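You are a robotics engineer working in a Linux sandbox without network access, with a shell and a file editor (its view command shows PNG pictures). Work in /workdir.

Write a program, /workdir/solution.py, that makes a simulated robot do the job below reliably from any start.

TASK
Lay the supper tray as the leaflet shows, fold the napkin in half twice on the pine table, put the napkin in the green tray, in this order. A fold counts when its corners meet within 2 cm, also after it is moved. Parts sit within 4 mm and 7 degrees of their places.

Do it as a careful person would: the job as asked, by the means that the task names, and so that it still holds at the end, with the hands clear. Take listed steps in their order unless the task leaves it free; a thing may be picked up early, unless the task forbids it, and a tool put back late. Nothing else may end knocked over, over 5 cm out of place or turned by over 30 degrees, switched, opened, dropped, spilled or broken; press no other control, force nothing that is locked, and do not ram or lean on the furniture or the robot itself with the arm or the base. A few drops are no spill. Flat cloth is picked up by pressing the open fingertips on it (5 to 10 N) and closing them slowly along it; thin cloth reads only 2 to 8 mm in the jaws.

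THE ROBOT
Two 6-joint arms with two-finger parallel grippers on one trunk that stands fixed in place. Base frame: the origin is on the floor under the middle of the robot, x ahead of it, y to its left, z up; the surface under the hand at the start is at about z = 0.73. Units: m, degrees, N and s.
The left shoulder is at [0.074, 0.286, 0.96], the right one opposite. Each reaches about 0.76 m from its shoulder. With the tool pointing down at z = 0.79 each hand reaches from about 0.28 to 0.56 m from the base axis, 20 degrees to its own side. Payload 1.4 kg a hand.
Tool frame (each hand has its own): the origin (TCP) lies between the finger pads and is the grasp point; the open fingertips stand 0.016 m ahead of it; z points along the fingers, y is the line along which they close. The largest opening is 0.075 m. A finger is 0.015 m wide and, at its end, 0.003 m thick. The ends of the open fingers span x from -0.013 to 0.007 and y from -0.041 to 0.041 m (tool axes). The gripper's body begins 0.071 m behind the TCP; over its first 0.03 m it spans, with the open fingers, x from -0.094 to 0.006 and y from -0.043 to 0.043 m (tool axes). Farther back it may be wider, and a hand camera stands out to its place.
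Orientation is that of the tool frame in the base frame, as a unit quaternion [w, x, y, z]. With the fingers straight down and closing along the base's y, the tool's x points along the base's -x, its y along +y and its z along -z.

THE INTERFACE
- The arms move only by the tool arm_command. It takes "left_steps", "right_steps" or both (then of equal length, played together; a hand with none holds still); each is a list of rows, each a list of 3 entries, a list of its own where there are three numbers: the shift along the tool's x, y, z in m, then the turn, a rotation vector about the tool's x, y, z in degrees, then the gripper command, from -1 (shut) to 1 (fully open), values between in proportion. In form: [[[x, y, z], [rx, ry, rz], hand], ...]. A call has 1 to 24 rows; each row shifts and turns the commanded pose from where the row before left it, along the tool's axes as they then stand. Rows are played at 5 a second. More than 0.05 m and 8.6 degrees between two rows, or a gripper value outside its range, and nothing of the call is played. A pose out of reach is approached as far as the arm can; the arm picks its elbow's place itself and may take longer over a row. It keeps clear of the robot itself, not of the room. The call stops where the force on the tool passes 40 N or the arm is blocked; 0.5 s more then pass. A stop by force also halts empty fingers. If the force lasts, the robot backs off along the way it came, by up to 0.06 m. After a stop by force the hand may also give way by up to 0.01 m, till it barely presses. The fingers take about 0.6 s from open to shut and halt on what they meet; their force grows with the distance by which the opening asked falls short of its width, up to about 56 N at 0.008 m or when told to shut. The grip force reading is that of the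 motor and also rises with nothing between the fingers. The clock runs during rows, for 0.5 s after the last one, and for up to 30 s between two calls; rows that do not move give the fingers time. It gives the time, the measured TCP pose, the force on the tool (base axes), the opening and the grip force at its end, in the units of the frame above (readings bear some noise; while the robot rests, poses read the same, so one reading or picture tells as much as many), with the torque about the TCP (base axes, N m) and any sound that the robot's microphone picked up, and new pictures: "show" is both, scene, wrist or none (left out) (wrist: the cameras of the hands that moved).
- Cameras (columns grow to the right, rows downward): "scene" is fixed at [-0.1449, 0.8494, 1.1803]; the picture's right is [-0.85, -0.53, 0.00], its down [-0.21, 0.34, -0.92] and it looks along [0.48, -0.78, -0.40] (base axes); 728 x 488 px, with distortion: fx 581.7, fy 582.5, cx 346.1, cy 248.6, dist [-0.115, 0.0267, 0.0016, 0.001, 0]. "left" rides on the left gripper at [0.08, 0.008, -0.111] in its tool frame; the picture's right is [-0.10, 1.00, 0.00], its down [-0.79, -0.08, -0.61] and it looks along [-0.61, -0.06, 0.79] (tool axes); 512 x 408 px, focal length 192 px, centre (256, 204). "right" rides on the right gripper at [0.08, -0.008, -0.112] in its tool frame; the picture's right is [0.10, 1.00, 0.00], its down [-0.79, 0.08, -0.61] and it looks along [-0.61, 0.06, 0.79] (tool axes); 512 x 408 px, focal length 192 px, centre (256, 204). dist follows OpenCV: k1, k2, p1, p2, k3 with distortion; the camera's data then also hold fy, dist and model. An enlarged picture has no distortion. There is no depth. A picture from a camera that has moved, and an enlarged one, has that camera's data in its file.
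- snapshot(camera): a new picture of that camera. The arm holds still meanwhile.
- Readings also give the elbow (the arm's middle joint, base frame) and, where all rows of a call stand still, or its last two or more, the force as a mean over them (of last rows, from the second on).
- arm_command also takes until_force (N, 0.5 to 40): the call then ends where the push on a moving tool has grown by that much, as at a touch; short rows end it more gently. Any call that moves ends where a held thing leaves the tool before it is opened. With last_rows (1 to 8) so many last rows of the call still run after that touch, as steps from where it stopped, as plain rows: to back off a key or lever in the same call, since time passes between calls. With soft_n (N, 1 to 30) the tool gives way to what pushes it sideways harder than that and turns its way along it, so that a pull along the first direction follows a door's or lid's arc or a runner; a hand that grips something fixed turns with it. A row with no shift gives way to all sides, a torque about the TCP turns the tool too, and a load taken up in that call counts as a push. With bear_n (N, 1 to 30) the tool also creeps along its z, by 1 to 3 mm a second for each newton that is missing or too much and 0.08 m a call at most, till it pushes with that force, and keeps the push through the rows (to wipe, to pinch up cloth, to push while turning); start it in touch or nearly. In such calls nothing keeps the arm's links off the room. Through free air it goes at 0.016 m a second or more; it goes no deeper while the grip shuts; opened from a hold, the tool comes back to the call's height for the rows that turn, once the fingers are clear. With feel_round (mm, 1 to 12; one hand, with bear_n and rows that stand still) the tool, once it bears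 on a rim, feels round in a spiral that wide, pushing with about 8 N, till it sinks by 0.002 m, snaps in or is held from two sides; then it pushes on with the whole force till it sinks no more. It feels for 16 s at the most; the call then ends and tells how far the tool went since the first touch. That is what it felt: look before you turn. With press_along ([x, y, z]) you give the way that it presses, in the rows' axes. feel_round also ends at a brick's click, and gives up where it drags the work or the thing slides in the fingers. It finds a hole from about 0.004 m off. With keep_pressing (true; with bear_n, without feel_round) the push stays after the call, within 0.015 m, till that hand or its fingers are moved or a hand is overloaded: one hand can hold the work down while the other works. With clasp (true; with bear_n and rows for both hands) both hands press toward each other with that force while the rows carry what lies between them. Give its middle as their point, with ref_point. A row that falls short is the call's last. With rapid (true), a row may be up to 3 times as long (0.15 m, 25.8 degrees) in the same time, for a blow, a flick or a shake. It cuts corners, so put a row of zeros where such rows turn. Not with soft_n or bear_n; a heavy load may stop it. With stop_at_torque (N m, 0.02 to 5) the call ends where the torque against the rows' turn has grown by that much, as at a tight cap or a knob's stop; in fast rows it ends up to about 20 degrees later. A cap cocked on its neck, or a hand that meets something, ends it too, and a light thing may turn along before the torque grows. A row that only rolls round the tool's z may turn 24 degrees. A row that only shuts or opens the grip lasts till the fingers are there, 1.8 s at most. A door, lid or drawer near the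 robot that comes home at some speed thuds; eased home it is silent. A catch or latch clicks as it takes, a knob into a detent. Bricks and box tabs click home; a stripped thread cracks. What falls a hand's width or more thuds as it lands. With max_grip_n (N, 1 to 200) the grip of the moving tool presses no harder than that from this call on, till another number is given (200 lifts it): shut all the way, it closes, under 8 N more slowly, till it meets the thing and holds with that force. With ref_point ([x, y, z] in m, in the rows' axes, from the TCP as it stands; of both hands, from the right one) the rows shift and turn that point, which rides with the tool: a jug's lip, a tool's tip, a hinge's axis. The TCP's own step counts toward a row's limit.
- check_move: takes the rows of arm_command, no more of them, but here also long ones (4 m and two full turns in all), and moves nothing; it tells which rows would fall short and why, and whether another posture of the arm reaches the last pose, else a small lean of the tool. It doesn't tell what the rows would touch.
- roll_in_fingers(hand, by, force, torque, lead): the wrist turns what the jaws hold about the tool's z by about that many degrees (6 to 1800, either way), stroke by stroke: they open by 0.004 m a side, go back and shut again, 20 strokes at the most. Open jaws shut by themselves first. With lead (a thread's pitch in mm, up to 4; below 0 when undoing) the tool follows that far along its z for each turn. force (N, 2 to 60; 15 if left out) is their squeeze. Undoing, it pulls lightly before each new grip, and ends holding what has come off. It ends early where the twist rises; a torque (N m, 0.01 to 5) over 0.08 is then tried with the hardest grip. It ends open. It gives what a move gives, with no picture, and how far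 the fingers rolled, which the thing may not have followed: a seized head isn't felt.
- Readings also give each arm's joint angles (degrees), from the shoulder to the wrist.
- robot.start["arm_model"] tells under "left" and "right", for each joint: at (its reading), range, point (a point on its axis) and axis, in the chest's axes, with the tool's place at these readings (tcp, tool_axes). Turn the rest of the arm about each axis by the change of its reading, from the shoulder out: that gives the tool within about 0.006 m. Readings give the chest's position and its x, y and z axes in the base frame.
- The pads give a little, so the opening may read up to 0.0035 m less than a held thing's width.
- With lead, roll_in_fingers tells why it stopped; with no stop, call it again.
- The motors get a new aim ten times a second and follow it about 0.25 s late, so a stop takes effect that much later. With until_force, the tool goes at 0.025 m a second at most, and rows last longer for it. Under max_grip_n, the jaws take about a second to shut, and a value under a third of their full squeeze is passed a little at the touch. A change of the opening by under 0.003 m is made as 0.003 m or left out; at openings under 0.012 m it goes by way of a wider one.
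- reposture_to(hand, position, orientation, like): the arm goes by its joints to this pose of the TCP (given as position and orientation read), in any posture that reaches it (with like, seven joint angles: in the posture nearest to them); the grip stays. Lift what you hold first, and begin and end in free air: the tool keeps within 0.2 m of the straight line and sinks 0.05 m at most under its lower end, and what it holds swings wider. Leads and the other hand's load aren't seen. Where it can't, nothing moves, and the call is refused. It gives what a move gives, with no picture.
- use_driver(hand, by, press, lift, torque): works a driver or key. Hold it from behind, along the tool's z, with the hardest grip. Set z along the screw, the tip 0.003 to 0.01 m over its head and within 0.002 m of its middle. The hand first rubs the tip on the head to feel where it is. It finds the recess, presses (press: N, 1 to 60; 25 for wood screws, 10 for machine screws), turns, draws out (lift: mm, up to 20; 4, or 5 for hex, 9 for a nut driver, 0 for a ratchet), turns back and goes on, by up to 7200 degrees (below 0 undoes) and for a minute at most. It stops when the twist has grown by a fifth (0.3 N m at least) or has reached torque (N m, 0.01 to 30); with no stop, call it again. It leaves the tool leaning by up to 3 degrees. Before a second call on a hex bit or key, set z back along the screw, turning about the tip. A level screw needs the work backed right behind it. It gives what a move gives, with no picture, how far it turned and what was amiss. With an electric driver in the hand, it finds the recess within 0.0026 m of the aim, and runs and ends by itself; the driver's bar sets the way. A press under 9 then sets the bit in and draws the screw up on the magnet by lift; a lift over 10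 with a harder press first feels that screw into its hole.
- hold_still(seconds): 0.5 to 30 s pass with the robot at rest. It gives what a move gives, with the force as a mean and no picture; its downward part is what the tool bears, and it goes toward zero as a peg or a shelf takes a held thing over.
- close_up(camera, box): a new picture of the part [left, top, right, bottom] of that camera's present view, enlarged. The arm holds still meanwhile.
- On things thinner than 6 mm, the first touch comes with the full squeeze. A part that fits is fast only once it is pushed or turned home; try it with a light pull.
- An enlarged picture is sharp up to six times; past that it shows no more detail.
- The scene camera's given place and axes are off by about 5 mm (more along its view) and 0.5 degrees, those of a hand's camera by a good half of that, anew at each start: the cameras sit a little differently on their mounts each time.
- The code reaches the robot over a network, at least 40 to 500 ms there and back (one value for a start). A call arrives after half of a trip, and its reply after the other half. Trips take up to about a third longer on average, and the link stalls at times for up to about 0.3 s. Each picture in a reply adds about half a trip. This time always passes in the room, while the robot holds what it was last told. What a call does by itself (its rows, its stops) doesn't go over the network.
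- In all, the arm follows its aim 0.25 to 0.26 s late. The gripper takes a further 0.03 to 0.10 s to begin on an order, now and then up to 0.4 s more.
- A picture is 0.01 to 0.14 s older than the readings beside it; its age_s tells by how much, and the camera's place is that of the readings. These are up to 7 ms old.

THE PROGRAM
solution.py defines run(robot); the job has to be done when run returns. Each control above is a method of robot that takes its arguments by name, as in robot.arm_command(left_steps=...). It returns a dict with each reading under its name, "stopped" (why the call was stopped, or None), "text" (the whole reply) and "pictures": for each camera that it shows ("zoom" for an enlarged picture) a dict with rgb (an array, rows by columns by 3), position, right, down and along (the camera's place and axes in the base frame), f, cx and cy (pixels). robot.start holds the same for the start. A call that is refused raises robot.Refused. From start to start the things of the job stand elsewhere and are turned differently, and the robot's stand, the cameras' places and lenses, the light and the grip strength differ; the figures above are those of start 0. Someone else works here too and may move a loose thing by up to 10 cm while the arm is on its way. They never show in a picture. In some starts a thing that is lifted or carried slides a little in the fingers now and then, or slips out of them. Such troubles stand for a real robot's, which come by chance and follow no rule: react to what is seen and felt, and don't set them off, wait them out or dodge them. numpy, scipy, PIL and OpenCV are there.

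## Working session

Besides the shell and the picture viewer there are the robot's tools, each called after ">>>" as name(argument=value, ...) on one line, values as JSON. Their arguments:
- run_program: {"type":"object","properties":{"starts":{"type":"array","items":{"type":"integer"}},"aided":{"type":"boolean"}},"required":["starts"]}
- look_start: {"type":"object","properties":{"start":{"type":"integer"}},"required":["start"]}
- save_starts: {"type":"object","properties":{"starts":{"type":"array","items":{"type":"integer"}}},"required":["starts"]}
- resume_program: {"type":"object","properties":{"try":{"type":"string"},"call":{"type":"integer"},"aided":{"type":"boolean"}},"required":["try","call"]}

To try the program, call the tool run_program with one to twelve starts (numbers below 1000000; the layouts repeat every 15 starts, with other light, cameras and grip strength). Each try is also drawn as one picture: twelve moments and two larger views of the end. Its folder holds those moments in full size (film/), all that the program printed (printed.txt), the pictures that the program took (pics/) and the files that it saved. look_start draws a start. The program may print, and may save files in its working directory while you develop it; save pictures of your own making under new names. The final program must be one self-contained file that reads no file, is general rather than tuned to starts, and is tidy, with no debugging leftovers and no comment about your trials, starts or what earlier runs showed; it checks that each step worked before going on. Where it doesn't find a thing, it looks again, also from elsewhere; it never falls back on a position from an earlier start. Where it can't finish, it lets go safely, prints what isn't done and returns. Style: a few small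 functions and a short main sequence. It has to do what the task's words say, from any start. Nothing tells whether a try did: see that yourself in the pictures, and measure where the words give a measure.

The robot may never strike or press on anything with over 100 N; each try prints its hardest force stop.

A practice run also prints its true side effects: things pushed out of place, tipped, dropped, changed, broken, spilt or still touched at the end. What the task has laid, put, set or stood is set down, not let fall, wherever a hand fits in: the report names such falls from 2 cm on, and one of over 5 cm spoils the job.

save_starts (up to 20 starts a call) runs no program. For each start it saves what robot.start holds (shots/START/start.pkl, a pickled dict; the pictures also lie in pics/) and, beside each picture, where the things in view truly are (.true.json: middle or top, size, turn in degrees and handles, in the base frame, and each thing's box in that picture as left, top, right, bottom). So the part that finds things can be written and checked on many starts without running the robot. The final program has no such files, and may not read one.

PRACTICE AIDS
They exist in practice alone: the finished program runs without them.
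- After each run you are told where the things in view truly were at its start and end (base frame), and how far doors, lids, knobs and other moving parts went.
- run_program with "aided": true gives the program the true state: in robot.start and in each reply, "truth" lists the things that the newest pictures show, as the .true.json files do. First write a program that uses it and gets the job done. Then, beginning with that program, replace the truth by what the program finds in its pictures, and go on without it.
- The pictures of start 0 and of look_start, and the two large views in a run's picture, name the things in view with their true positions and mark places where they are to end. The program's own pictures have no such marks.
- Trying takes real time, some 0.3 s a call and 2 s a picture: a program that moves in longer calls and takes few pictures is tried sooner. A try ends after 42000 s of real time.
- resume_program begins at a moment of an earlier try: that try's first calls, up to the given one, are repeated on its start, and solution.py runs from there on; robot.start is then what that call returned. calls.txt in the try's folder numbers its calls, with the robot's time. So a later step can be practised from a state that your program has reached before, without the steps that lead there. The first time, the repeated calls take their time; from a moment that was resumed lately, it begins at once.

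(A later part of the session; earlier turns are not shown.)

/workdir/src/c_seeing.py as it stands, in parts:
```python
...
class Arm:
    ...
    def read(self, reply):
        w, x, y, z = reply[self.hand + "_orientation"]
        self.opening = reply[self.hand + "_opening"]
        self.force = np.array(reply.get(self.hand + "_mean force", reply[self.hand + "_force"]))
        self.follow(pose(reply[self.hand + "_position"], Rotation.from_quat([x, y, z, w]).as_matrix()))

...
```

>>> run_program(starts=[687,688,689,690,691,692,693,694,695,696,697,698])

```text
start 687: the program ran to its end; ended at 438 s after 298 calls; force stops 0; side effects: none; picture: runs/128_start687/film.png
truly, at the start (base frame, m): rice bowl middle [0.494, -0.279, 0.757], turned 98.0 degrees; relish dish middle [0.625, -0.34, 0.743], turned -23.0 degrees; tea cup middle [0.429, -0.463, 0.759], turned -127.0 degrees; long chopstick middle [0.204, -0.093, 0.747], turned 101.0 degrees; long chopstick middle [0.241, -0.086, 0.747], turned 101.0 degrees; napkin middle [0.46, -0.045, 0.733], its own corners [[0.608, -0.227, 0.731], [0.638, 0.094, 0.731], [0.33, 0.125, 0.761], [0.288, -0.188, 0.731]], 100% lying open; pine table top [0.548, -0.11, 0.73], turned 90.0 degrees; basket top [0.413, 0.203, 0.735], turned -70.0 degrees; supper tray middle [0.283, -0.385, 0.742], turned -90.0 degrees; chopstick stand middle [0.222, -0.09, 0.736], turned -79.0 degrees; green tray middle [0.413, 0.203, 0.745], turned -70.0 degrees
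truly, at the end (base frame, m): rice bowl middle [0.306, -0.307, 0.762], turned 96.0 degrees; relish dish middle [0.312, -0.403, 0.748], turned -83.0 degrees; tea cup middle [0.314, -0.478, 0.764], turned -128.0 degrees; long chopstick middle [0.222, -0.385, 0.753], turned 90.0 degrees; long chopstick middle [0.233, -0.384, 0.753], turned 90.0 degrees; napkin middle [0.408, 0.207, 0.738], its own corners [[0.508, 0.155, 0.736], [0.507, 0.159, 0.737], [0.504, 0.167, 0.739], [0.503, 0.163, 0.736]], 27% lying open; pine table top [0.548, -0.11, 0.73], turned 90.0 degrees; basket top [0.413, 0.203, 0.735], turned -70.0 degrees; chopstick stand middle [0.222, -0.09, 0.736], turned -79.0 degrees; supper tray middle [0.283, -0.385, 0.742], turned -90.0 degrees; green tray middle [0.413, 0.203, 0.745], turned -70.0 degrees

start 688: the program ran to its end; ended at 485 s after 345 calls; force stops 0; side effects: none; picture: runs/128_start688/film.png
truly, at the start (base frame, m): rice bowl middle [0.527, -0.175, 0.757], turned 95.0 degrees; relish dish middle [0.569, -0.304, 0.743], turned 71.0 degrees; tea cup middle [0.519, -0.417, 0.759], turned -30.0 degrees; long chopstick middle [0.225, 0.083, 0.747], turned 114.0 degrees; long chopstick middle [0.26, 0.098, 0.747], turned 114.0 degrees; napkin middle [0.453, 0.034, 0.731], its own corners [[0.646, -0.102, 0.731], [0.589, 0.216, 0.731], [0.271, 0.164, 0.731], [0.328, -0.147, 0.741]], 100% lying open; pine table top [0.548, -0.01, 0.73], turned 90.0 degrees; basket top [0.353, 0.321, 0.735], turned -91.0 degrees; chopstick stand middle [0.242, 0.091, 0.736], turned -66.0 degrees; supper tray middle [0.283, -0.285, 0.742], turned -90.0 degrees; green tray middle [0.353, 0.321, 0.745], turned -91.0 degrees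; supper tray leaflet middle [0.79, -0.188, 0.863], turned -101.0 degrees
truly, at the end (base frame, m): rice bowl middle [0.306, -0.208, 0.762], turned 98.0 degrees; relish dish middle [0.313, -0.301, 0.748], turned 86.0 degrees; tea cup middle [0.313, -0.378, 0.764], turned -30.0 degrees; long chopstick middle [0.222, -0.285, 0.753], turned 90.0 degrees; long chopstick middle [0.233, -0.285, 0.753], turned 90.0 degrees; napkin middle [0.347, 0.324, 0.738], its own corners [[0.432, 0.249, 0.736], [0.432, 0.254, 0.737], [0.428, 0.26, 0.739], [0.427, 0.258, 0.736]], 27% lying open; pine table top [0.548, -0.01, 0.73], turned 90.0 degrees; basket top [0.353, 0.321, 0.735], turned -91.0 degrees; chopstick stand middle [0.242, 0.091, 0.736], turned -66.0 degrees; supper tray middle [0.283, -0.285, 0.742], turned -90.0 degrees; green tray middle [0.353, 0.321, 0.745], turned -91.0 degrees

start 689: the program ran to its end; ended at 435 s after 306 calls; force stops 0; side effects: none; picture: runs/128_start689/film.png
truly, at the start (base frame, m): rice bowl middle [0.632, -0.486, 0.757], turned 58.0 degrees; relish dish middle [0.623, -0.267, 0.743], turned 57.0 degrees; tea cup middle [0.487, -0.494, 0.759], turned -146.0 degrees; long chopstick middle [0.266, -0.039, 0.747], turned 115.0 degrees; long chopstick middle [0.301, -0.023, 0.747], turned 115.0 degrees; napkin middle [0.518, -0.054, 0.731], its own corners [[0.684, -0.222, 0.731], [0.684, 0.1, 0.731], [0.365, 0.099, 0.753], [0.362, -0.216, 0.731]], 100% lying open; pine table top [0.598, -0.11, 0.73], turned 90.0 degrees; basket top [0.373, 0.207, 0.735], turned -82.0 degrees; chopstick stand middle [0.284, -0.031, 0.736], turned -65.0 degrees; supper tray middle [0.333, -0.385, 0.742], turned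 -90.0 degrees; green tray middle [0.373, 0.207, 0.745], turned -82.0 degrees
truly, at the end (base frame, m): rice bowl middle [0.356, -0.307, 0.762], turned 36.0 degrees; relish dish middle [0.363, -0.403, 0.748], turned -18.0 degrees; tea cup middle [0.364, -0.478, 0.764], turned -128.0 degrees; long chopstick middle [0.272, -0.386, 0.753], turned 90.0 degrees; long chopstick middle [0.282, -0.386, 0.753], turned 90.0 degrees; napkin middle [0.372, 0.213, 0.739], its own corners [[0.461, 0.149, 0.737], [0.463, 0.155, 0.737], [0.463, 0.161, 0.738], [0.458, 0.154, 0.736]], 27% lying open; pine table top [0.598, -0.11, 0.73], turned 90.0 degrees; basket top [0.373, 0.207, 0.735], turned -82.0 degrees; chopstick stand middle [0.284, -0.031, 0.736], turned -65.0 degrees; supper tray middle [0.333, -0.385, 0.742], turned -90.0 degrees; green tray middle [0.373, 0.207, 0.745], turned -82.0 degrees
Trying the rice bowl again: the rice bowl is no longer there

start 690: the program ran to its end; ended at 461 s after 294 calls; force stops 0; side effects: none; picture: runs/128_start690/film.png
truly, at the start (base frame, m): rice bowl middle [0.555, -0.229, 0.757], turned 175.0 degrees; relish dish middle [0.62, -0.396, 0.743], turned 120.0 degrees; tea cup middle [0.498, -0.352, 0.759], turned 41.0 degrees; long chopstick middle [0.271, 0.068, 0.747], turned 75.0 degrees; long chopstick middle [0.308, 0.058, 0.747], turned 75.0 degrees; napkin middle [0.53, 0.02, 0.73], its own corners [[0.693, -0.151, 0.731], [0.698, 0.172, 0.731], [0.376, 0.184, 0.731], [0.37, -0.138, 0.731]], 100% lying open; pine table top [0.598, -0.01, 0.73], turned 90.0 degrees; basket top [0.486, 0.309, 0.735], turned -77.0 degrees; chopstick stand middle [0.29, 0.063, 0.736], turned -105.0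 degrees; supper tray middle [0.333, -0.285, 0.742], turned -90.0 degrees; green tray middle [0.486, 0.309, 0.745], turned -77.0 degrees
truly, at the end (base frame, m): rice bowl middle [0.355, -0.207, 0.762], turned 174.0 degrees; relish dish middle [0.361, -0.303, 0.748], turned -165.0 degrees; tea cup middle [0.363, -0.378, 0.764], turned 87.0 degrees; long chopstick middle [0.282, -0.286, 0.753], turned 90.0 degrees; long chopstick middle [0.272, -0.286, 0.753], turned 90.0 degrees; napkin middle [0.48, 0.31, 0.739], its own corners [[0.574, 0.248, 0.736], [0.57, 0.25, 0.738], [0.57, 0.264, 0.738], [0.57, 0.256, 0.736]], 27% lying open; pine table top [0.598, -0.01, 0.73], turned 90.0 degrees; basket top [0.486, 0.309, 0.735], turned -77.0 degrees; chopstick stand middle [0.29, 0.063, 0.736], turned -105.0 degrees; supper tray middle [0.333, -0.285, 0.742], turned -90.0 degrees; green tray middle [0.486, 0.309, 0.745], turned -77.0 degrees
Trying the tea cup again: the tea cup is no longer there

start 691: the program ran to its end; ended at 397 s after 286 calls; force stops 0; side effects: none; picture: runs/128_start691/film.png
truly, at the start (base frame, m): rice bowl middle [0.477, -0.196, 0.757], turned 130.0 degrees; relish dish middle [0.606, -0.365, 0.743], turned -120.0 degrees; tea cup middle [0.466, -0.363, 0.759], turned 29.0 degrees; long chopstick middle [0.221, 0.05, 0.747], turned 74.0 degrees; long chopstick middle [0.257, 0.04, 0.747], turned 74.0 degrees; napkin middle [0.42, 0.042, 0.734], its own corners [[0.575, -0.134, 0.731], [0.593, 0.187, 0.731], [0.283, 0.211, 0.759], [0.253, -0.107, 0.731]], 100% lying open; pine table top [0.548, -0.01, 0.73], turned 90.0 degrees; basket top [0.294, 0.297, 0.735], turned -102.0 degrees; chopstick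 stand middle [0.239, 0.045, 0.736], turned -106.0 degrees; supper tray middle [0.283, -0.285, 0.742], turned -90.0 degrees; green tray middle [0.294, 0.297, 0.745], turned -102.0 degrees
truly, at the end (base frame, m): rice bowl middle [0.306, -0.207, 0.762], turned 131.0 degrees; relish dish middle [0.312, -0.303, 0.748], turned -165.0 degrees; tea cup middle [0.314, -0.379, 0.764], turned 29.0 degrees; long chopstick middle [0.222, -0.285, 0.753], turned 90.0 degrees; long chopstick middle [0.232, -0.286, 0.753], turned 90.0 degrees; napkin middle [0.29, 0.306, 0.739], its own corners [[0.355, 0.214, 0.736], [0.357, 0.217, 0.737], [0.358, 0.226, 0.738], [0.354, 0.225, 0.736]], 27% lying open; pine table top [0.548, -0.01, 0.73], turned 90.0 degrees; basket top [0.294, 0.297, 0.735], turned -102.0 degrees; chopstick stand middle [0.239, 0.045, 0.736], turned -106.0 degrees; green tray middle [0.294, 0.297, 0.745], turned -102.0 degrees; supper tray middle [0.283, -0.285, 0.742], turned -90.0 degrees

start 692: the program ran to its end; ended at 455 s after 309 calls; force stops 0; side effects: none; picture: runs/128_start692/film.png
truly, at the start (base frame, m): rice bowl middle [0.527, -0.211, 0.757], turned 98.0 degrees; relish dish middle [0.48, -0.416, 0.743], turned 88.0 degrees; tea cup middle [0.563, -0.382, 0.759], turned 96.0 degrees; long chopstick middle [0.27, -0.046, 0.747], turned 100.0 degrees; long chopstick middle [0.308, -0.04, 0.747], turned 100.0 degrees; napkin middle [0.457, 0.002, 0.736], its own corners [[0.628, -0.159, 0.731], [0.611, 0.164, 0.732], [0.297, 0.149, 0.75], [0.314, -0.163, 0.755]], 98% lying open; pine table top [0.598, -0.06, 0.73], turned 90.0 degrees; basket top [0.368, 0.228, 0.735], turned -87.0 degrees; chopstick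 stand middle [0.289, -0.043, 0.736], turned -80.0 degrees; supper tray middle [0.333, -0.335, 0.742], turned -90.0 degrees; green tray middle [0.368, 0.228, 0.745], turned -87.0 degrees
truly, at the end (base frame, m): rice bowl middle [0.356, -0.257, 0.762], turned 98.0 degrees; relish dish middle [0.363, -0.353, 0.748], turned 88.0 degrees; tea cup middle [0.361, -0.429, 0.764], turned 96.0 degrees; long chopstick middle [0.27, -0.335, 0.753], turned 90.0 degrees; long chopstick middle [0.282, -0.336, 0.753], turned 90.0 degrees; napkin middle [0.365, 0.251, 0.739], its own corners [[0.449, 0.177, 0.736], [0.453, 0.182, 0.737], [0.446, 0.189, 0.739], [0.442, 0.186, 0.736]], 27% lying open; pine table top [0.598, -0.06, 0.73], turned 90.0 degrees; basket top [0.366, 0.247, 0.735], turned -87.0 degrees; supper tray middle [0.333, -0.335, 0.742], turned -90.0 degrees; chopstick stand middle [0.289, -0.043, 0.736], turned -80.0 degrees; green tray middle [0.366, 0.247, 0.745], turned -87.0 degrees
Trying the first fold again: its middle line was missed

start 693: the program ran to its end; ended at 137 s after 125 calls; force stops 0; side effects: none; picture: runs/128_start693/film.png
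truly, at the start (base frame, m): rice bowl middle [0.502, -0.192, 0.757], turned 67.0 degrees; relish dish middle [0.44, -0.312, 0.743], turned 60.0 degrees; tea cup middle [0.56, -0.415, 0.759], turned -74.0 degrees; long chopstick middle [0.233, 0.084, 0.747], turned 101.0 degrees; long chopstick middle [0.271, 0.092, 0.747], turned 101.0 degrees; napkin middle [0.417, 0.042, 0.732], its own corners [[0.544, -0.157, 0.731], [0.61, 0.159, 0.731], [0.3, 0.223, 0.751], [0.233, -0.076, 0.731]], 100% lying open; pine table top [0.548, -0.01, 0.73], turned 90.0 degrees; basket top [0.363, 0.327, 0.735], turned -92.0 degrees; chopstick stand middle [0.252, 0.088, 0.736], turned -79.0 degrees; supper tray middle [0.283, -0.285, 0.742], turned -90.0 degrees; green tray middle [0.363, 0.327, 0.745], turned -92.0 degrees
truly, at the end (base frame, m): rice bowl middle [0.306, -0.207, 0.762], turned 68.0 degrees; relish dish middle [0.313, -0.301, 0.748], turned 61.0 degrees; tea cup middle [0.459, -0.431, 0.756], turned -92.0 degrees; long chopstick middle [0.233, 0.084, 0.747], turned 101.0 degrees; long chopstick middle [0.271, 0.092, 0.747], turned 101.0 degrees; napkin middle [0.417, 0.042, 0.732], its own corners [[0.544, -0.157, 0.731], [0.61, 0.159, 0.731], [0.3, 0.223, 0.751], [0.233, -0.076, 0.731]], 100% lying open; pine table top [0.548, -0.01, 0.73], turned 90.0 degrees; basket top [0.363, 0.327, 0.735], turned -92.0 degrees; supper tray middle [0.283, -0.285, 0.742], turned -90.0 degrees; green tray middle [0.363, 0.327, 0.745], turned -92.0 degrees; chopstick stand middle [0.252, 0.088, 0.736], turned -79.0 degrees
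Trying the tea cup again: the tea cup is no longer there
Trying the tea cup again: a move was stopped: stopped in row 9 (right hand): the held thing left the tool; the commanded pose is now the measured one
Not done: laying the tray, the first fold, the second fold, putting the napkin in the green tray (the tea cup was not found)

start 694: the program ran to its end; ended at 636 s after 442 calls; force stops 0; side effects: none; picture: runs/128_start694/film.png
truly, at the start (base frame, m): rice bowl middle [0.593, -0.245, 0.757], turned -170.0 degrees; relish dish middle [0.555, -0.375, 0.743], turned 107.0 degrees; tea cup middle [0.656, -0.368, 0.759], turned 129.0 degrees; long chopstick middle [0.318, -0.061, 0.747], turned 112.0 degrees; long chopstick middle [0.354, -0.047, 0.747], turned 112.0 degrees; napkin middle [0.572, -0.002, 0.731], its own corners [[0.726, -0.18, 0.731], [0.748, 0.142, 0.731], [0.426, 0.169, 0.735], [0.405, -0.153, 0.731]], 100% lying open; pine table top [0.648, -0.06, 0.73], turned 90.0 degrees; basket top [0.424, 0.273, 0.735], turned -80.0 degrees; chopstick stand middle [0.336, -0.054, 0.736], turned -68.0 degrees; supper tray middle [0.383, -0.335, 0.742], turned -90.0 degrees; green tray middle [0.424, 0.273, 0.745], turned -80.0 degrees
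truly, at the end (base frame, m): rice bowl middle [0.405, -0.257, 0.762], turned -168.0 degrees; relish dish middle [0.412, -0.353, 0.748], turned 109.0 degrees; tea cup middle [0.412, -0.43, 0.764], turned 115.0 degrees; long chopstick middle [0.323, -0.336, 0.753], turned 89.0 degrees; long chopstick middle [0.331, -0.335, 0.753], turned 90.0 degrees; napkin middle [0.41, 0.273, 0.739], its own corners [[0.497, 0.208, 0.737], [0.505, 0.212, 0.737], [0.498, 0.22, 0.753], [0.491, 0.213, 0.736]], 28% lying open; pine table top [0.648, -0.06, 0.73], turned 90.0 degrees; basket top [0.423, 0.269, 0.735], turned -79.0 degrees; chopstick stand middle [0.336, -0.054, 0.736], turned -68.0 degrees; green tray middle [0.423, 0.269, 0.745], turned -79.0 degrees; supper tray middle [0.383, -0.335, 0.742], turned -90.0 degrees
Trying the relish dish again: the relish dish is no longer there
Trying again: a pose is out of reach
Trying again: the fingers do not get hold of the fold

start 695: the program ran to its end; ended at 440 s after 295 calls; force stops 0; side effects: none; picture: runs/128_start695/film.png
truly, at the start (base frame, m): rice bowl middle [0.551, -0.182, 0.757], turned -3.0 degrees; relish dish middle [0.693, -0.255, 0.743], turned -23.0 degrees; tea cup middle [0.689, -0.398, 0.759], turned 164.0 degrees; long chopstick middle [0.317, 0.026, 0.747], turned 75.0 degrees; long chopstick middle [0.354, 0.016, 0.747], turned 75.0 degrees; napkin middle [0.565, 0.021, 0.73], its own corners [[0.734, -0.143, 0.731], [0.727, 0.179, 0.731], [0.404, 0.177, 0.731], [0.412, -0.144, 0.731]], 100% lying open; pine table top [0.648, -0.01, 0.73], turned 90.0 degrees; basket top [0.406, 0.296, 0.735], turned -75.0 degrees; chopstick stand middle [0.335, 0.021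, 0.736], turned -105.0 degrees; supper tray middle [0.383, -0.285, 0.742], turned -90.0 degrees; green tray middle [0.406, 0.296, 0.745], turned -75.0 degrees
truly, at the end (base frame, m): rice bowl middle [0.405, -0.206, 0.762], turned 0.0 degrees; relish dish middle [0.415, -0.303, 0.748], turned 37.0 degrees; tea cup middle [0.411, -0.38, 0.764], turned 148.0 degrees; long chopstick middle [0.332, -0.285, 0.753], turned 90.0 degrees; long chopstick middle [0.321, -0.286, 0.753], turned 90.0 degrees; napkin middle [0.397, 0.302, 0.738], its own corners [[0.495, 0.246, 0.737], [0.494, 0.249, 0.738], [0.491, 0.261, 0.739], [0.49, 0.254, 0.736]], 27% lying open; pine table top [0.648, -0.01, 0.73], turned 90.0 degrees; basket top [0.406, 0.296, 0.735], turned -75.0 degrees; chopstick stand middle [0.335, 0.021, 0.736], turned -105.0 degrees; green tray middle [0.406, 0.296, 0.745], turned -75.0 degrees; supper tray middle [0.383, -0.285, 0.742], turned -90.0 degrees

start 696: the program ran to its end; ended at 463 s after 291 calls; force stops 0; side effects: none; picture: runs/128_start696/film.png
truly, at the start (base frame, m): rice bowl middle [0.517, -0.218, 0.757], turned -164.0 degrees; relish dish middle [0.717, -0.376, 0.743], turned 162.0 degrees; tea cup middle [0.495, -0.363, 0.759], turned 15.0 degrees; long chopstick middle [0.286, -0.032, 0.747], turned 96.0 degrees; long chopstick middle [0.324, -0.028, 0.747], turned 96.0 degrees; napkin middle [0.481, -0.026, 0.74], its own corners [[0.608, -0.142, 0.731], [0.602, 0.091, 0.731], [0.378, 0.108, 0.731], [0.386, -0.133, 0.731]], 55% lying open; pine table top [0.598, -0.06, 0.73], turned 90.0 degrees; basket top [0.439, 0.25, 0.735], turned -102.0 degrees; chopstick stand middle [0.305, -0.03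, 0.736], turned -84.0 degrees; green tray middle [0.439, 0.25, 0.745], turned -102.0 degrees; supper tray middle [0.333, -0.335, 0.742], turned -90.0 degrees
truly, at the end (base frame, m): rice bowl middle [0.356, -0.257, 0.762], turned -157.0 degrees; relish dish middle [0.364, -0.351, 0.748], turned -151.0 degrees; tea cup middle [0.362, -0.428, 0.764], turned 11.0 degrees; long chopstick middle [0.271, -0.335, 0.753], turned 90.0 degrees; long chopstick middle [0.282, -0.334, 0.753], turned 90.0 degrees; napkin middle [0.432, 0.253, 0.739], its own corners [[0.49, 0.16, 0.737], [0.505, 0.167, 0.736], [0.504, 0.175, 0.74], [0.492, 0.172, 0.736]], 28% lying open; pine table top [0.598, -0.06, 0.73], turned 90.0 degrees; basket top [0.439, 0.25, 0.735], turned -102.0 degrees; chopstick stand middle [0.305, -0.03, 0.736], turned -84.0 degrees; supper tray middle [0.333, -0.335, 0.742], turned -90.0 degrees; green tray middle [0.439, 0.25, 0.745], turned -102.0 degrees

start 697: the program ran to its end; ended at 472 s after 308 calls; force stops 0; side effects: none; picture: runs/128_start697/film.png
truly, at the start (base frame, m): rice bowl middle [0.62, -0.2, 0.757], turned -170.0 degrees; relish dish middle [0.544, -0.357, 0.743], turned 109.0 degrees; tea cup middle [0.695, -0.385, 0.759], turned 22.0 degrees; long chopstick middle [0.29, 0.008, 0.747], turned 87.0 degrees; long chopstick middle [0.328, 0.005, 0.747], turned 87.0 degrees; napkin middle [0.507, 0.036, 0.731], its own corners [[0.673, -0.132, 0.731], [0.672, 0.191, 0.731], [0.351, 0.195, 0.735], [0.35, -0.124, 0.731]], 100% lying open; pine table top [0.648, -0.01, 0.73], turned 90.0 degrees; basket top [0.482, 0.301, 0.735], turned -89.0 degrees; chopstick stand middle [0.309, 0.006,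 0.736], turned -93.0 degrees; supper tray middle [0.383, -0.285, 0.742], turned -90.0 degrees; green tray middle [0.482, 0.301, 0.745], turned -89.0 degrees
truly, at the end (base frame, m): rice bowl middle [0.404, -0.207, 0.762], turned -168.0 degrees; relish dish middle [0.413, -0.303, 0.748], turned 110.0 degrees; tea cup middle [0.411, -0.379, 0.764], turned 7.0 degrees; long chopstick middle [0.323, -0.286, 0.753], turned 90.0 degrees; long chopstick middle [0.332, -0.285, 0.753], turned 90.0 degrees; napkin middle [0.475, 0.303, 0.738], its own corners [[0.561, 0.229, 0.736], [0.561, 0.233, 0.738], [0.557, 0.246, 0.739], [0.558, 0.238, 0.736]], 27% lying open; pine table top [0.648, -0.01, 0.73], turned 90.0 degrees; basket top [0.482, 0.301, 0.735], turned -89.0 degrees; chopstick stand middle [0.309, 0.006, 0.736], turned -93.0 degrees; supper tray middle [0.383, -0.285, 0.742], turned -90.0 degrees; green tray middle [0.482, 0.301, 0.745], turned -89.0 degrees

start 698: the program ran to its end; ended at 373 s after 282 calls; force stops 0; side effects: none; picture: runs/128_start698/film.png
truly, at the start (base frame, m): rice bowl middle [0.533, -0.195, 0.757], turned -135.0 degrees; relish dish middle [0.445, -0.322, 0.743], turned 145.0 degrees; tea cup middle [0.55, -0.338, 0.759], turned -26.0 degrees; long chopstick middle [0.235, 0.055, 0.747], turned 88.0 degrees; long chopstick middle [0.273, 0.053, 0.747], turned 88.0 degrees; napkin middle [0.487, 0.024, 0.731], its own corners [[0.653, -0.145, 0.731], [0.654, 0.178, 0.731], [0.331, 0.186, 0.731], [0.33, -0.137, 0.731]], 100% lying open; pine table top [0.548, -0.01, 0.73], turned 90.0 degrees; basket top [0.354, 0.319, 0.735], turned -100.0 degrees; chopstick stand middle [0.254, 0.054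, 0.736], turned -92.0 degrees; supper tray middle [0.283, -0.285, 0.742], turned -90.0 degrees; green tray middle [0.354, 0.319, 0.745], turned -100.0 degrees; supper tray leaflet middle [0.761, -0.09, 0.863], turned -81.0 degrees
truly, at the end (base frame, m): rice bowl middle [0.306, -0.207, 0.762], turned -131.0 degrees; relish dish middle [0.313, -0.301, 0.748], turned 145.0 degrees; tea cup middle [0.314, -0.379, 0.764], turned -24.0 degrees; long chopstick middle [0.222, -0.286, 0.753], turned 90.0 degrees; long chopstick middle [0.233, -0.285, 0.753], turned 90.0 degrees; napkin middle [0.353, 0.319, 0.738], its own corners [[0.419, 0.226, 0.736], [0.419, 0.229, 0.738], [0.419, 0.24, 0.739], [0.413, 0.235, 0.736]], 27% lying open; pine table top [0.548, -0.01, 0.73], turned 90.0 degrees; basket top [0.354, 0.319, 0.735], turned -100.0 degrees; chopstick stand middle [0.254, 0.054, 0.736], turned -92.0 degrees; supper tray middle [0.283, -0.285, 0.742], turned -90.0 degrees; green tray middle [0.354, 0.319, 0.745], turned -100.0 degrees
```

View /workdir/runs/128_start693/film.png

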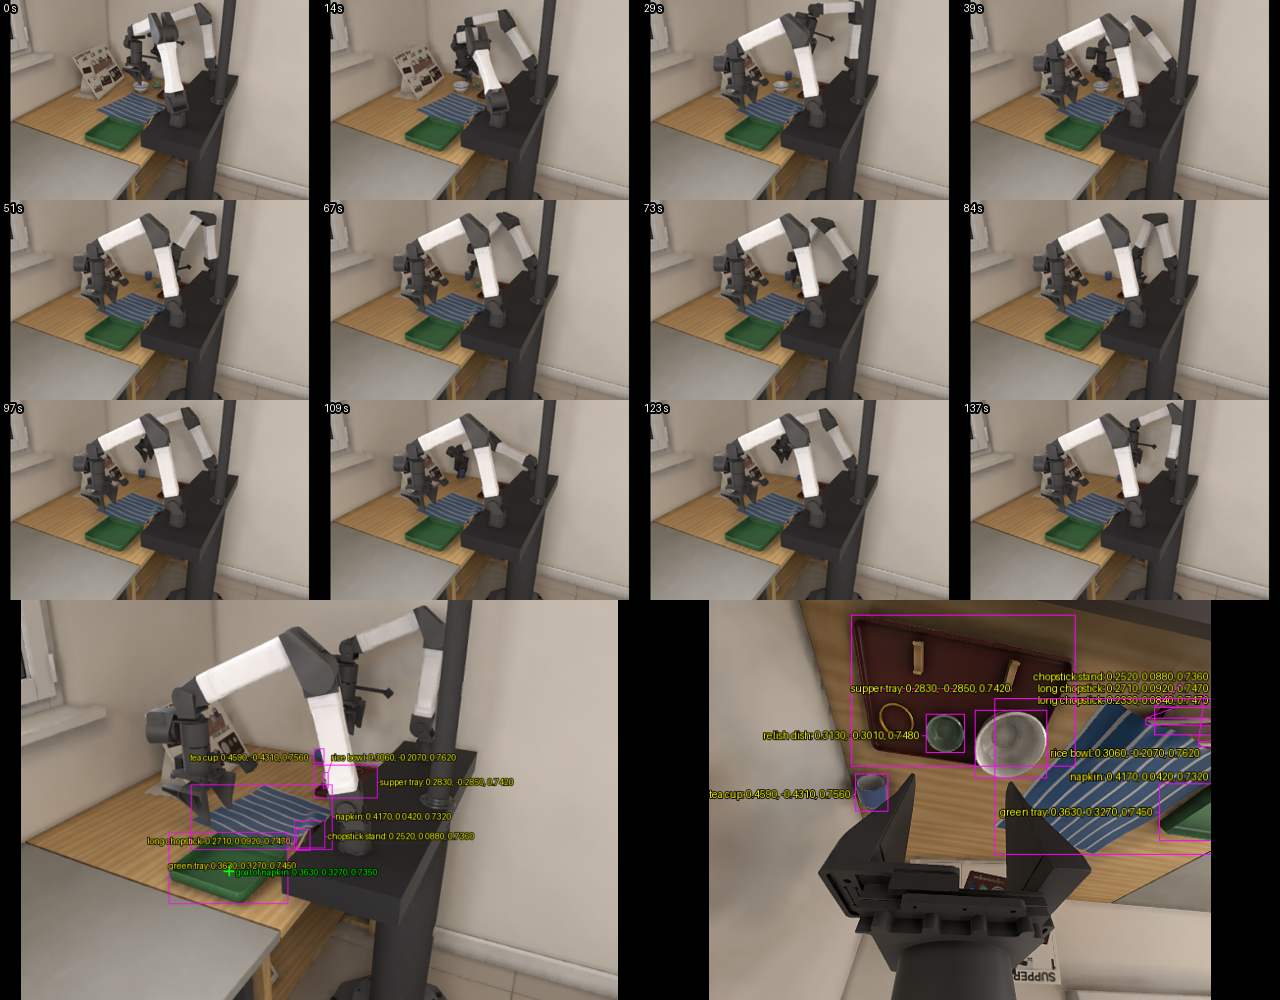

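```bash
cd /workdir/dev; cat > t166.py <<'E'
import glob,re,sys,itertools,numpy as np
np.set_printoptions(linewidth=200,suppress=True,precision=1)
R=[];N=[]
D=lambda q:max(np.linalg.norm(q[i]-q[j]) for i,j in itertools.combinations(range(4),2))
runs=list(map(int,sys.argv[1:]))
for f in sorted(glob.glob('/workdir/runs/*_start*/out.txt')):
    run=int(f.split('/')[-2][:3])
    if run not in runs: continue
    t=open(f,errors='ignore').read(); s=int(f.split('start')[1].split('/')[0])
    g=lambda k,t=t:[np.array(eval(x))*1e3 for x in re.findall(r'napkin %s (\[\[.*\]\])'%k,t)]
    if not g('TRAY') or not g('pressed'): continue
    a=g('pressed')[0]; b=g('FOLD2')[0]; c=g('creased')[0]; h=g('held')[-1]; q=g('TRAY')[-1]
    if D(b)>27: continue
    y=(a[1]+a[2]-a[0]-a[3])[:2]; y/=np.linalg.norm(y); M=np.array([[y[1],-y[0]],y])
    yaw=np.radians(float(re.findall(r'green tray .* at \[(.*?)\] \[(.*?)\]',t)[-1][1].split()[2])); Mg=np.array([[np.cos(yaw),np.sin(yaw)],[-np.sin(yaw),np.cos(yaw)]])
    def parts(p,M):
        p=p[:,:2]@M.T; return np.r_[(p[1]+p[2]-p[0]-p[3])/2,p[3]-p[0],p[2]-p[1]]
    tz=[float(x)*1e3-730 for x in re.findall(r'napkin (?:FOLD2|creased) \[\[.*\]\] (\S+)',t)[:2]]
    R.append(np.r_[parts(b,M),parts(c,M),parts(h,M),parts(q,Mg),D(b),D(c),D(q),tz,q[:,2].max()-736]); N.append('%d_%d'%(run,s))
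R=np.array(R); print(len(R)); print('        top x  y | c3-c0 x y | c2-c1 x y')
for k,n in enumerate(('FOLD2','creased','held','end')): print(n,np.median(R[:,6*k:6*k+6],0),'sd',R[:,6*k:6*k+6].std(0))
for k,n in enumerate(('crease','grip','carry')): d=R[:,6*k+6:6*k+12]-R[:,6*k:6*k+6]; print('d',n,d.mean(0),'sd',d.std(0))
print('tz',R[:,27:29].mean(0),R[:,27:29].std(0))
X=np.c_[np.ones(len(R)),R[:,1],R[:,27]-R[:,27].mean()]; d=R[:,7]-R[:,1]; w=np.linalg.lstsq(X,d,rcond=None)[0]; print('crease slide ~ 1,oF2,tz',w.round(2).tolist(),(d-X@w).std())
for r,n in zip(R,N):
    if r[26]>=18: print(n,'L%d'%(int(n[4:])%15),'D',r[24:27],'F2',r[:6],'end',r[18:24],'z',r[29])
E
python3 t166.py 79 89 98 99 100 105 106 115 122 125 126 127
```

```text
96
        top x  y | c3-c0 x y | c2-c1 x y
FOLD2 [-0.7 -4.3 -4.6  7.2 -2.2 10. ] sd [4.9 3.9 2.9 3.3 4.1 3.5]
creased [-0.2  0.2 -4.4  7.2 -1.4 10.8] sd [4.6 3.7 2.9 3.3 3.7 3.7]
held [-0.4  1.3 -4.3  7.3 -0.8 11.4] sd [4.7 3.5 2.9 3.3 4.1 4.4]
end [-0.4  3.  -4.7  7.9 -1.3 10. ] sd [4.2 3.5 2.6 3.2 3.9 4.9]
d crease [1.  4.6 0.  0.  0.8 0.4] sd [1.6 2.5 0.6 0.7 1.6 2.3]
d grip [-0.   0.8  0.1  0.1  0.6  0.9] sd [0.6 1.4 0.6 0.7 1.5 2. ]
d carry [-0.2  1.7 -0.7 -0.  -0.2 -1.3] sd [1.4 1.8 1.2 2.  1.  1.3]
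tz [25.9 24.4] [4.2 4. ]
crease slide ~ 1,oF2,tz [3.45, -0.26, -0.05] 2.3222210076790546
79_319 L4 D [26.2 27.9 24.9] F2 [ -0.6   4.7 -11.    6.3 -10.2  15.3] end [ -0.5   7.7 -10.8   7.3  -9.4  14.2] z 14.0
79_334 L4 D [18.5 18.5 20.4] F2 [-2.5 -0.  -5.7  7.2 -2.7 17.8] end [-0.6  4.2 -7.3  8.7 -2.3 17.9] z 9.0
89_338 L8 D [21.  22.7 33.6] F2 [ -0.3   7.5 -11.1  -6.8   0.4  18. ] end [  7.3  15.1 -11.8  -2.2   5.2  26.4] z 3.0
98_347 L2 D [20.1 19.1 18.3] F2 [ -9.1  -5.  -11.8   2.4  -9.6  12.2] end [ -7.8  -4.5 -12.2  -3.3  -8.3  12.5] z 3.0
99_389 L14 D [22.5 20.7 19. ] F2 [ -8.4  -8.8  -6.3  12.1 -18.7   9.9] end [ -4.2   2.1  -6.5  11.  -16.4   5.4] z 3.0
100_397 L7 D [25.1 25.1 32.7] F2 [  1.6 -13.4 -11.2  -0.4   3.2  21.8] end [  3.8  -9.6 -10.1  -2.8   6.7  31.9] z 3.0
100_402 L12 D [15.  18.9 18.4] F2 [ 8.1  4.4 -3.9  8.1 -1.8 11. ] end [ 4.2  7.5 -2.1  9.2 -0.1 11.7] z 3.0
105_439 L4 D [18.5 14.5 18.2] F2 [ 6.9 -4.2 -5.7  8.1  0.6 15.1] end [ 5.1  5.1 -5.5  8.2  2.4 16.9] z 3.0
105_442 L7 D [18.4 20.1 18.7] F2 [ 4.7 -7.9 -4.6  2.8  1.8 15.9] end [-2.2 -9.5 -5.  -0.9  1.3 16. ] z 2.0
106_400 L10 D [13.9 24.  19. ] F2 [-5.8 -3.4 -3.1  4.7 -1.4 13.5] end [ 2.7  7.1 -4.2  3.8  5.3 18.2] z 2.0
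106_458 L8 D [23.  19.9 18.5] F2 [-14.9  -8.1  -2.1   7.  -14.1   8.9] end [-9.4  1.3 -3.6  8.5 -9.5  7.4] z 3.0
115_427 L7 D [20.7 22.6 23.7] F2 [ -1.4  -8.9 -12.2  -0.2   1.   20.1] end [ -0.7 -10.  -11.   -0.8   4.5  22.9] z 4.0
115_529 L4 D [19.3 18.4 19. ] F2 [ 3.9 -4.1 -6.8  8.1  1.8 17.9] end [ 5.8  6.6 -7.6  8.5  0.6 14.1] z 7.0
115_604 L4 D [23.3 23.5 35.6] F2 [ -3.2 -11.1  -5.9   8.   -1.5  16.4] end [ 1.3 -6.8 -4.8  7.   9.  31.9] z 13.0
122_654 L9 D [20.4 21.  22.6] F2 [-7.8 -4.2 -7.9 12.6 -6.5  9.3] end [-7.   2.9 -8.2 10.9 -4.2 10.9] z 12.0
122_667 L7 D [15.7 14.6 19.2] F2 [ 6.1 -3.1 -2.4  9.5 -1.1 11.3] end [ 6.6  4.9 -2.7 12.1  2.3 14. ] z 3.0
126_347 L2 D [21.5 21.2 19.3] F2 [ 0.2 -9.1 -7.8 13.7 -4.2  9.4] end [ 3.3  5.8 -9.4 10.6  0.9 16. ] z 3.0
```

```bash
cd /workdir/dev; cat x.sh; echo; cat e45.py; echo ---; cat v45.py; echo ---; cat e47.py; echo ---; cat v47.py; grep -l "left the tool" ../runs/*/out.txt ../runs/*/printed.txt | wc -l; grep -H "Trying.*\(left the tool\|slipped\)" ../runs/*/out.txt ../runs/*/printed.txt | cut -c1-130
```

```text
#!/bin/bash
# x.sh exp.py 'V-dict' states...
echo "V = $2" > /workdir/dev/v.py; e=$1; shift; shift; python3 /workdir/dev/build.py $e+v.py "$@"

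def main(r):
    arms, k = resume(r); left, right = arms; right.asked = 0.0
    corners = np.c_[A(V[k][0]) / 1e3, [TABLE] * 4]
    strip = frame_of(corners, SQUARE * (0.48, 1, 0) * NAPKIN / 2)
    G = globals()
    def scoop(arm, end):
        axes = reaching(arm, [apply(end, (0, -0.02, height)) for height in (0, HOVER)], [end[:3, :3] @ pointing(0, tilt) for tilt in range(20, 36, 2)], 0.052)
        end = end @ pose((*(A(V[k][1]) / 1e3), 0)); TRACE('tips', arm)
        print('   NOTE layer_left', layer_left(arm, end)); TRACE('napkin', 'scooped')
        return axes, end
    old = G['find_folded'], G['crease']
    G.update(find_folded=lambda *a: strip, crease=lambda *a: None, scoop_end=scoop)
    fold_along(arms)
    G.update(find_folded=old[0], crease=old[1])
    edge = find_folded(arms, (0.48, 0.51), 0.05) @ pose(NAPKIN / 4 * LEFT)
    TRACE('napkin', 'FOLD2')
    crease(right, edge, [(x, -0.02) for x in (0.04, -0.04, 0)], 0, 0.014)
    TRACE('napkin', 'creased')
---
"""V for e45 from RUN_START:CALL"""
import sys,re
V={}
for a in sys.argv[1:]:
    run,call=a.split(':'); t=open('/workdir/runs/%s/out.txt'%run.replace('_','_start')).read(); t=t[:t.index('\n#%s '%call)]
    i=t.rindex('napkin FOLD1'); c=eval(re.findall(r'corners (\[\[.*?\]\])',t[:i])[-1]); e=[(int(x),int(y)) for x,y in re.findall(r'NOTE end (-?\d+) (-?\d+)\n',t[i:])]
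    V[int(run[4:])]=(c,(e[0][0],sum(y for x,y in e)))
print(V)
---
def main(r):
    arms, k = resume(r); left, right = arms
    corners = np.c_[A(V[k]) / 1e3, [TABLE] * 4]
    strip = frame_of(corners, SQUARE * (0.48, 1, 0) * NAPKIN / 2)
    G = globals(); old = G['find_folded'], G['crease']
    G.update(find_folded=lambda *a: strip, crease=lambda *a: None)
    fold_along(arms)
    G.update(find_folded=old[0], crease=old[1])
    edge = find_folded(arms, (0.48, 0.51), 0.05) @ pose(NAPKIN / 4 * LEFT)
    TRACE('napkin', 'FOLD2')
---
"""sets up e47 for RUN_START ...: resume just before the first scoop"""
import sys,re,subprocess
V={};S=[]
for run in sys.argv[1:]:
    t=open('/workdir/runs/%s/out.txt'%run.replace('_','_start')).read(); t=t[:t.index('napkin pressed')]
    i=t.rindex('napkin FOLD1'); V[int(run[4:])]=eval(re.findall(r'corners (\[\[.*?\]\])',t[:i])[-1])
    S.append('%s:%s'%(run,re.findall(r'\n#(\d+) t=',t)[-1]))
print(S); subprocess.run(['/workdir/dev/x.sh','e47.py',repr(V),*S])
27
../runs/034_start154/out.txt:Trying again: a stroke was stopped: stopped in row 5 (left hand): the held thing left the tool; the c
../runs/034_start154/out.txt:Trying again: a stroke was stopped: stopped in row 4 (left hand): the held thing left the tool; the c
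../runs/034_start154/out.txt:Trying again: a stroke was stopped: stopped in row 4 (left hand): the held thing left the tool; the c
../runs/035_start172/out.txt:Trying the rice bowl again: a move was stopped: stopped in row 5 (right hand): the held thing left th
../runs/038_start201/out.txt:Trying the first chopstick again: the first chopstick slipped out of the fingers
../runs/038_start201/out.txt:Trying the first chopstick again: the first chopstick slipped out of the fingers
../runs/042_start214/out.txt:Trying again: a stroke was stopped: stopped in row 7 (right hand): the held thing left the tool; the 
../runs/099_start381/out.txt:Trying the relish dish again: a move was stopped: stopped in row 11 (right hand): the held thing left
../runs/113_start559/out.txt:Trying the tea cup again: a move was stopped: stopped in row 14 (right hand): the held thing left the
../runs/113_start589/out.txt:Trying the tea cup again: a move was stopped: stopped in row 6 (right hand): the held thing left the 
../runs/122_start652/out.txt:Trying the rice bowl again: a move was stopped: stopped in row 9 (right hand): the held thing left th
../runs/103_start417/printed.txt:Trying the rice bowl again: a move was stopped: stopped in row 6 (right hand): the held thing lef
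../runs/128_start693/printed.txt:Trying the tea cup again: a move was stopped: stopped in row 9 (right hand): the held thing left 
```

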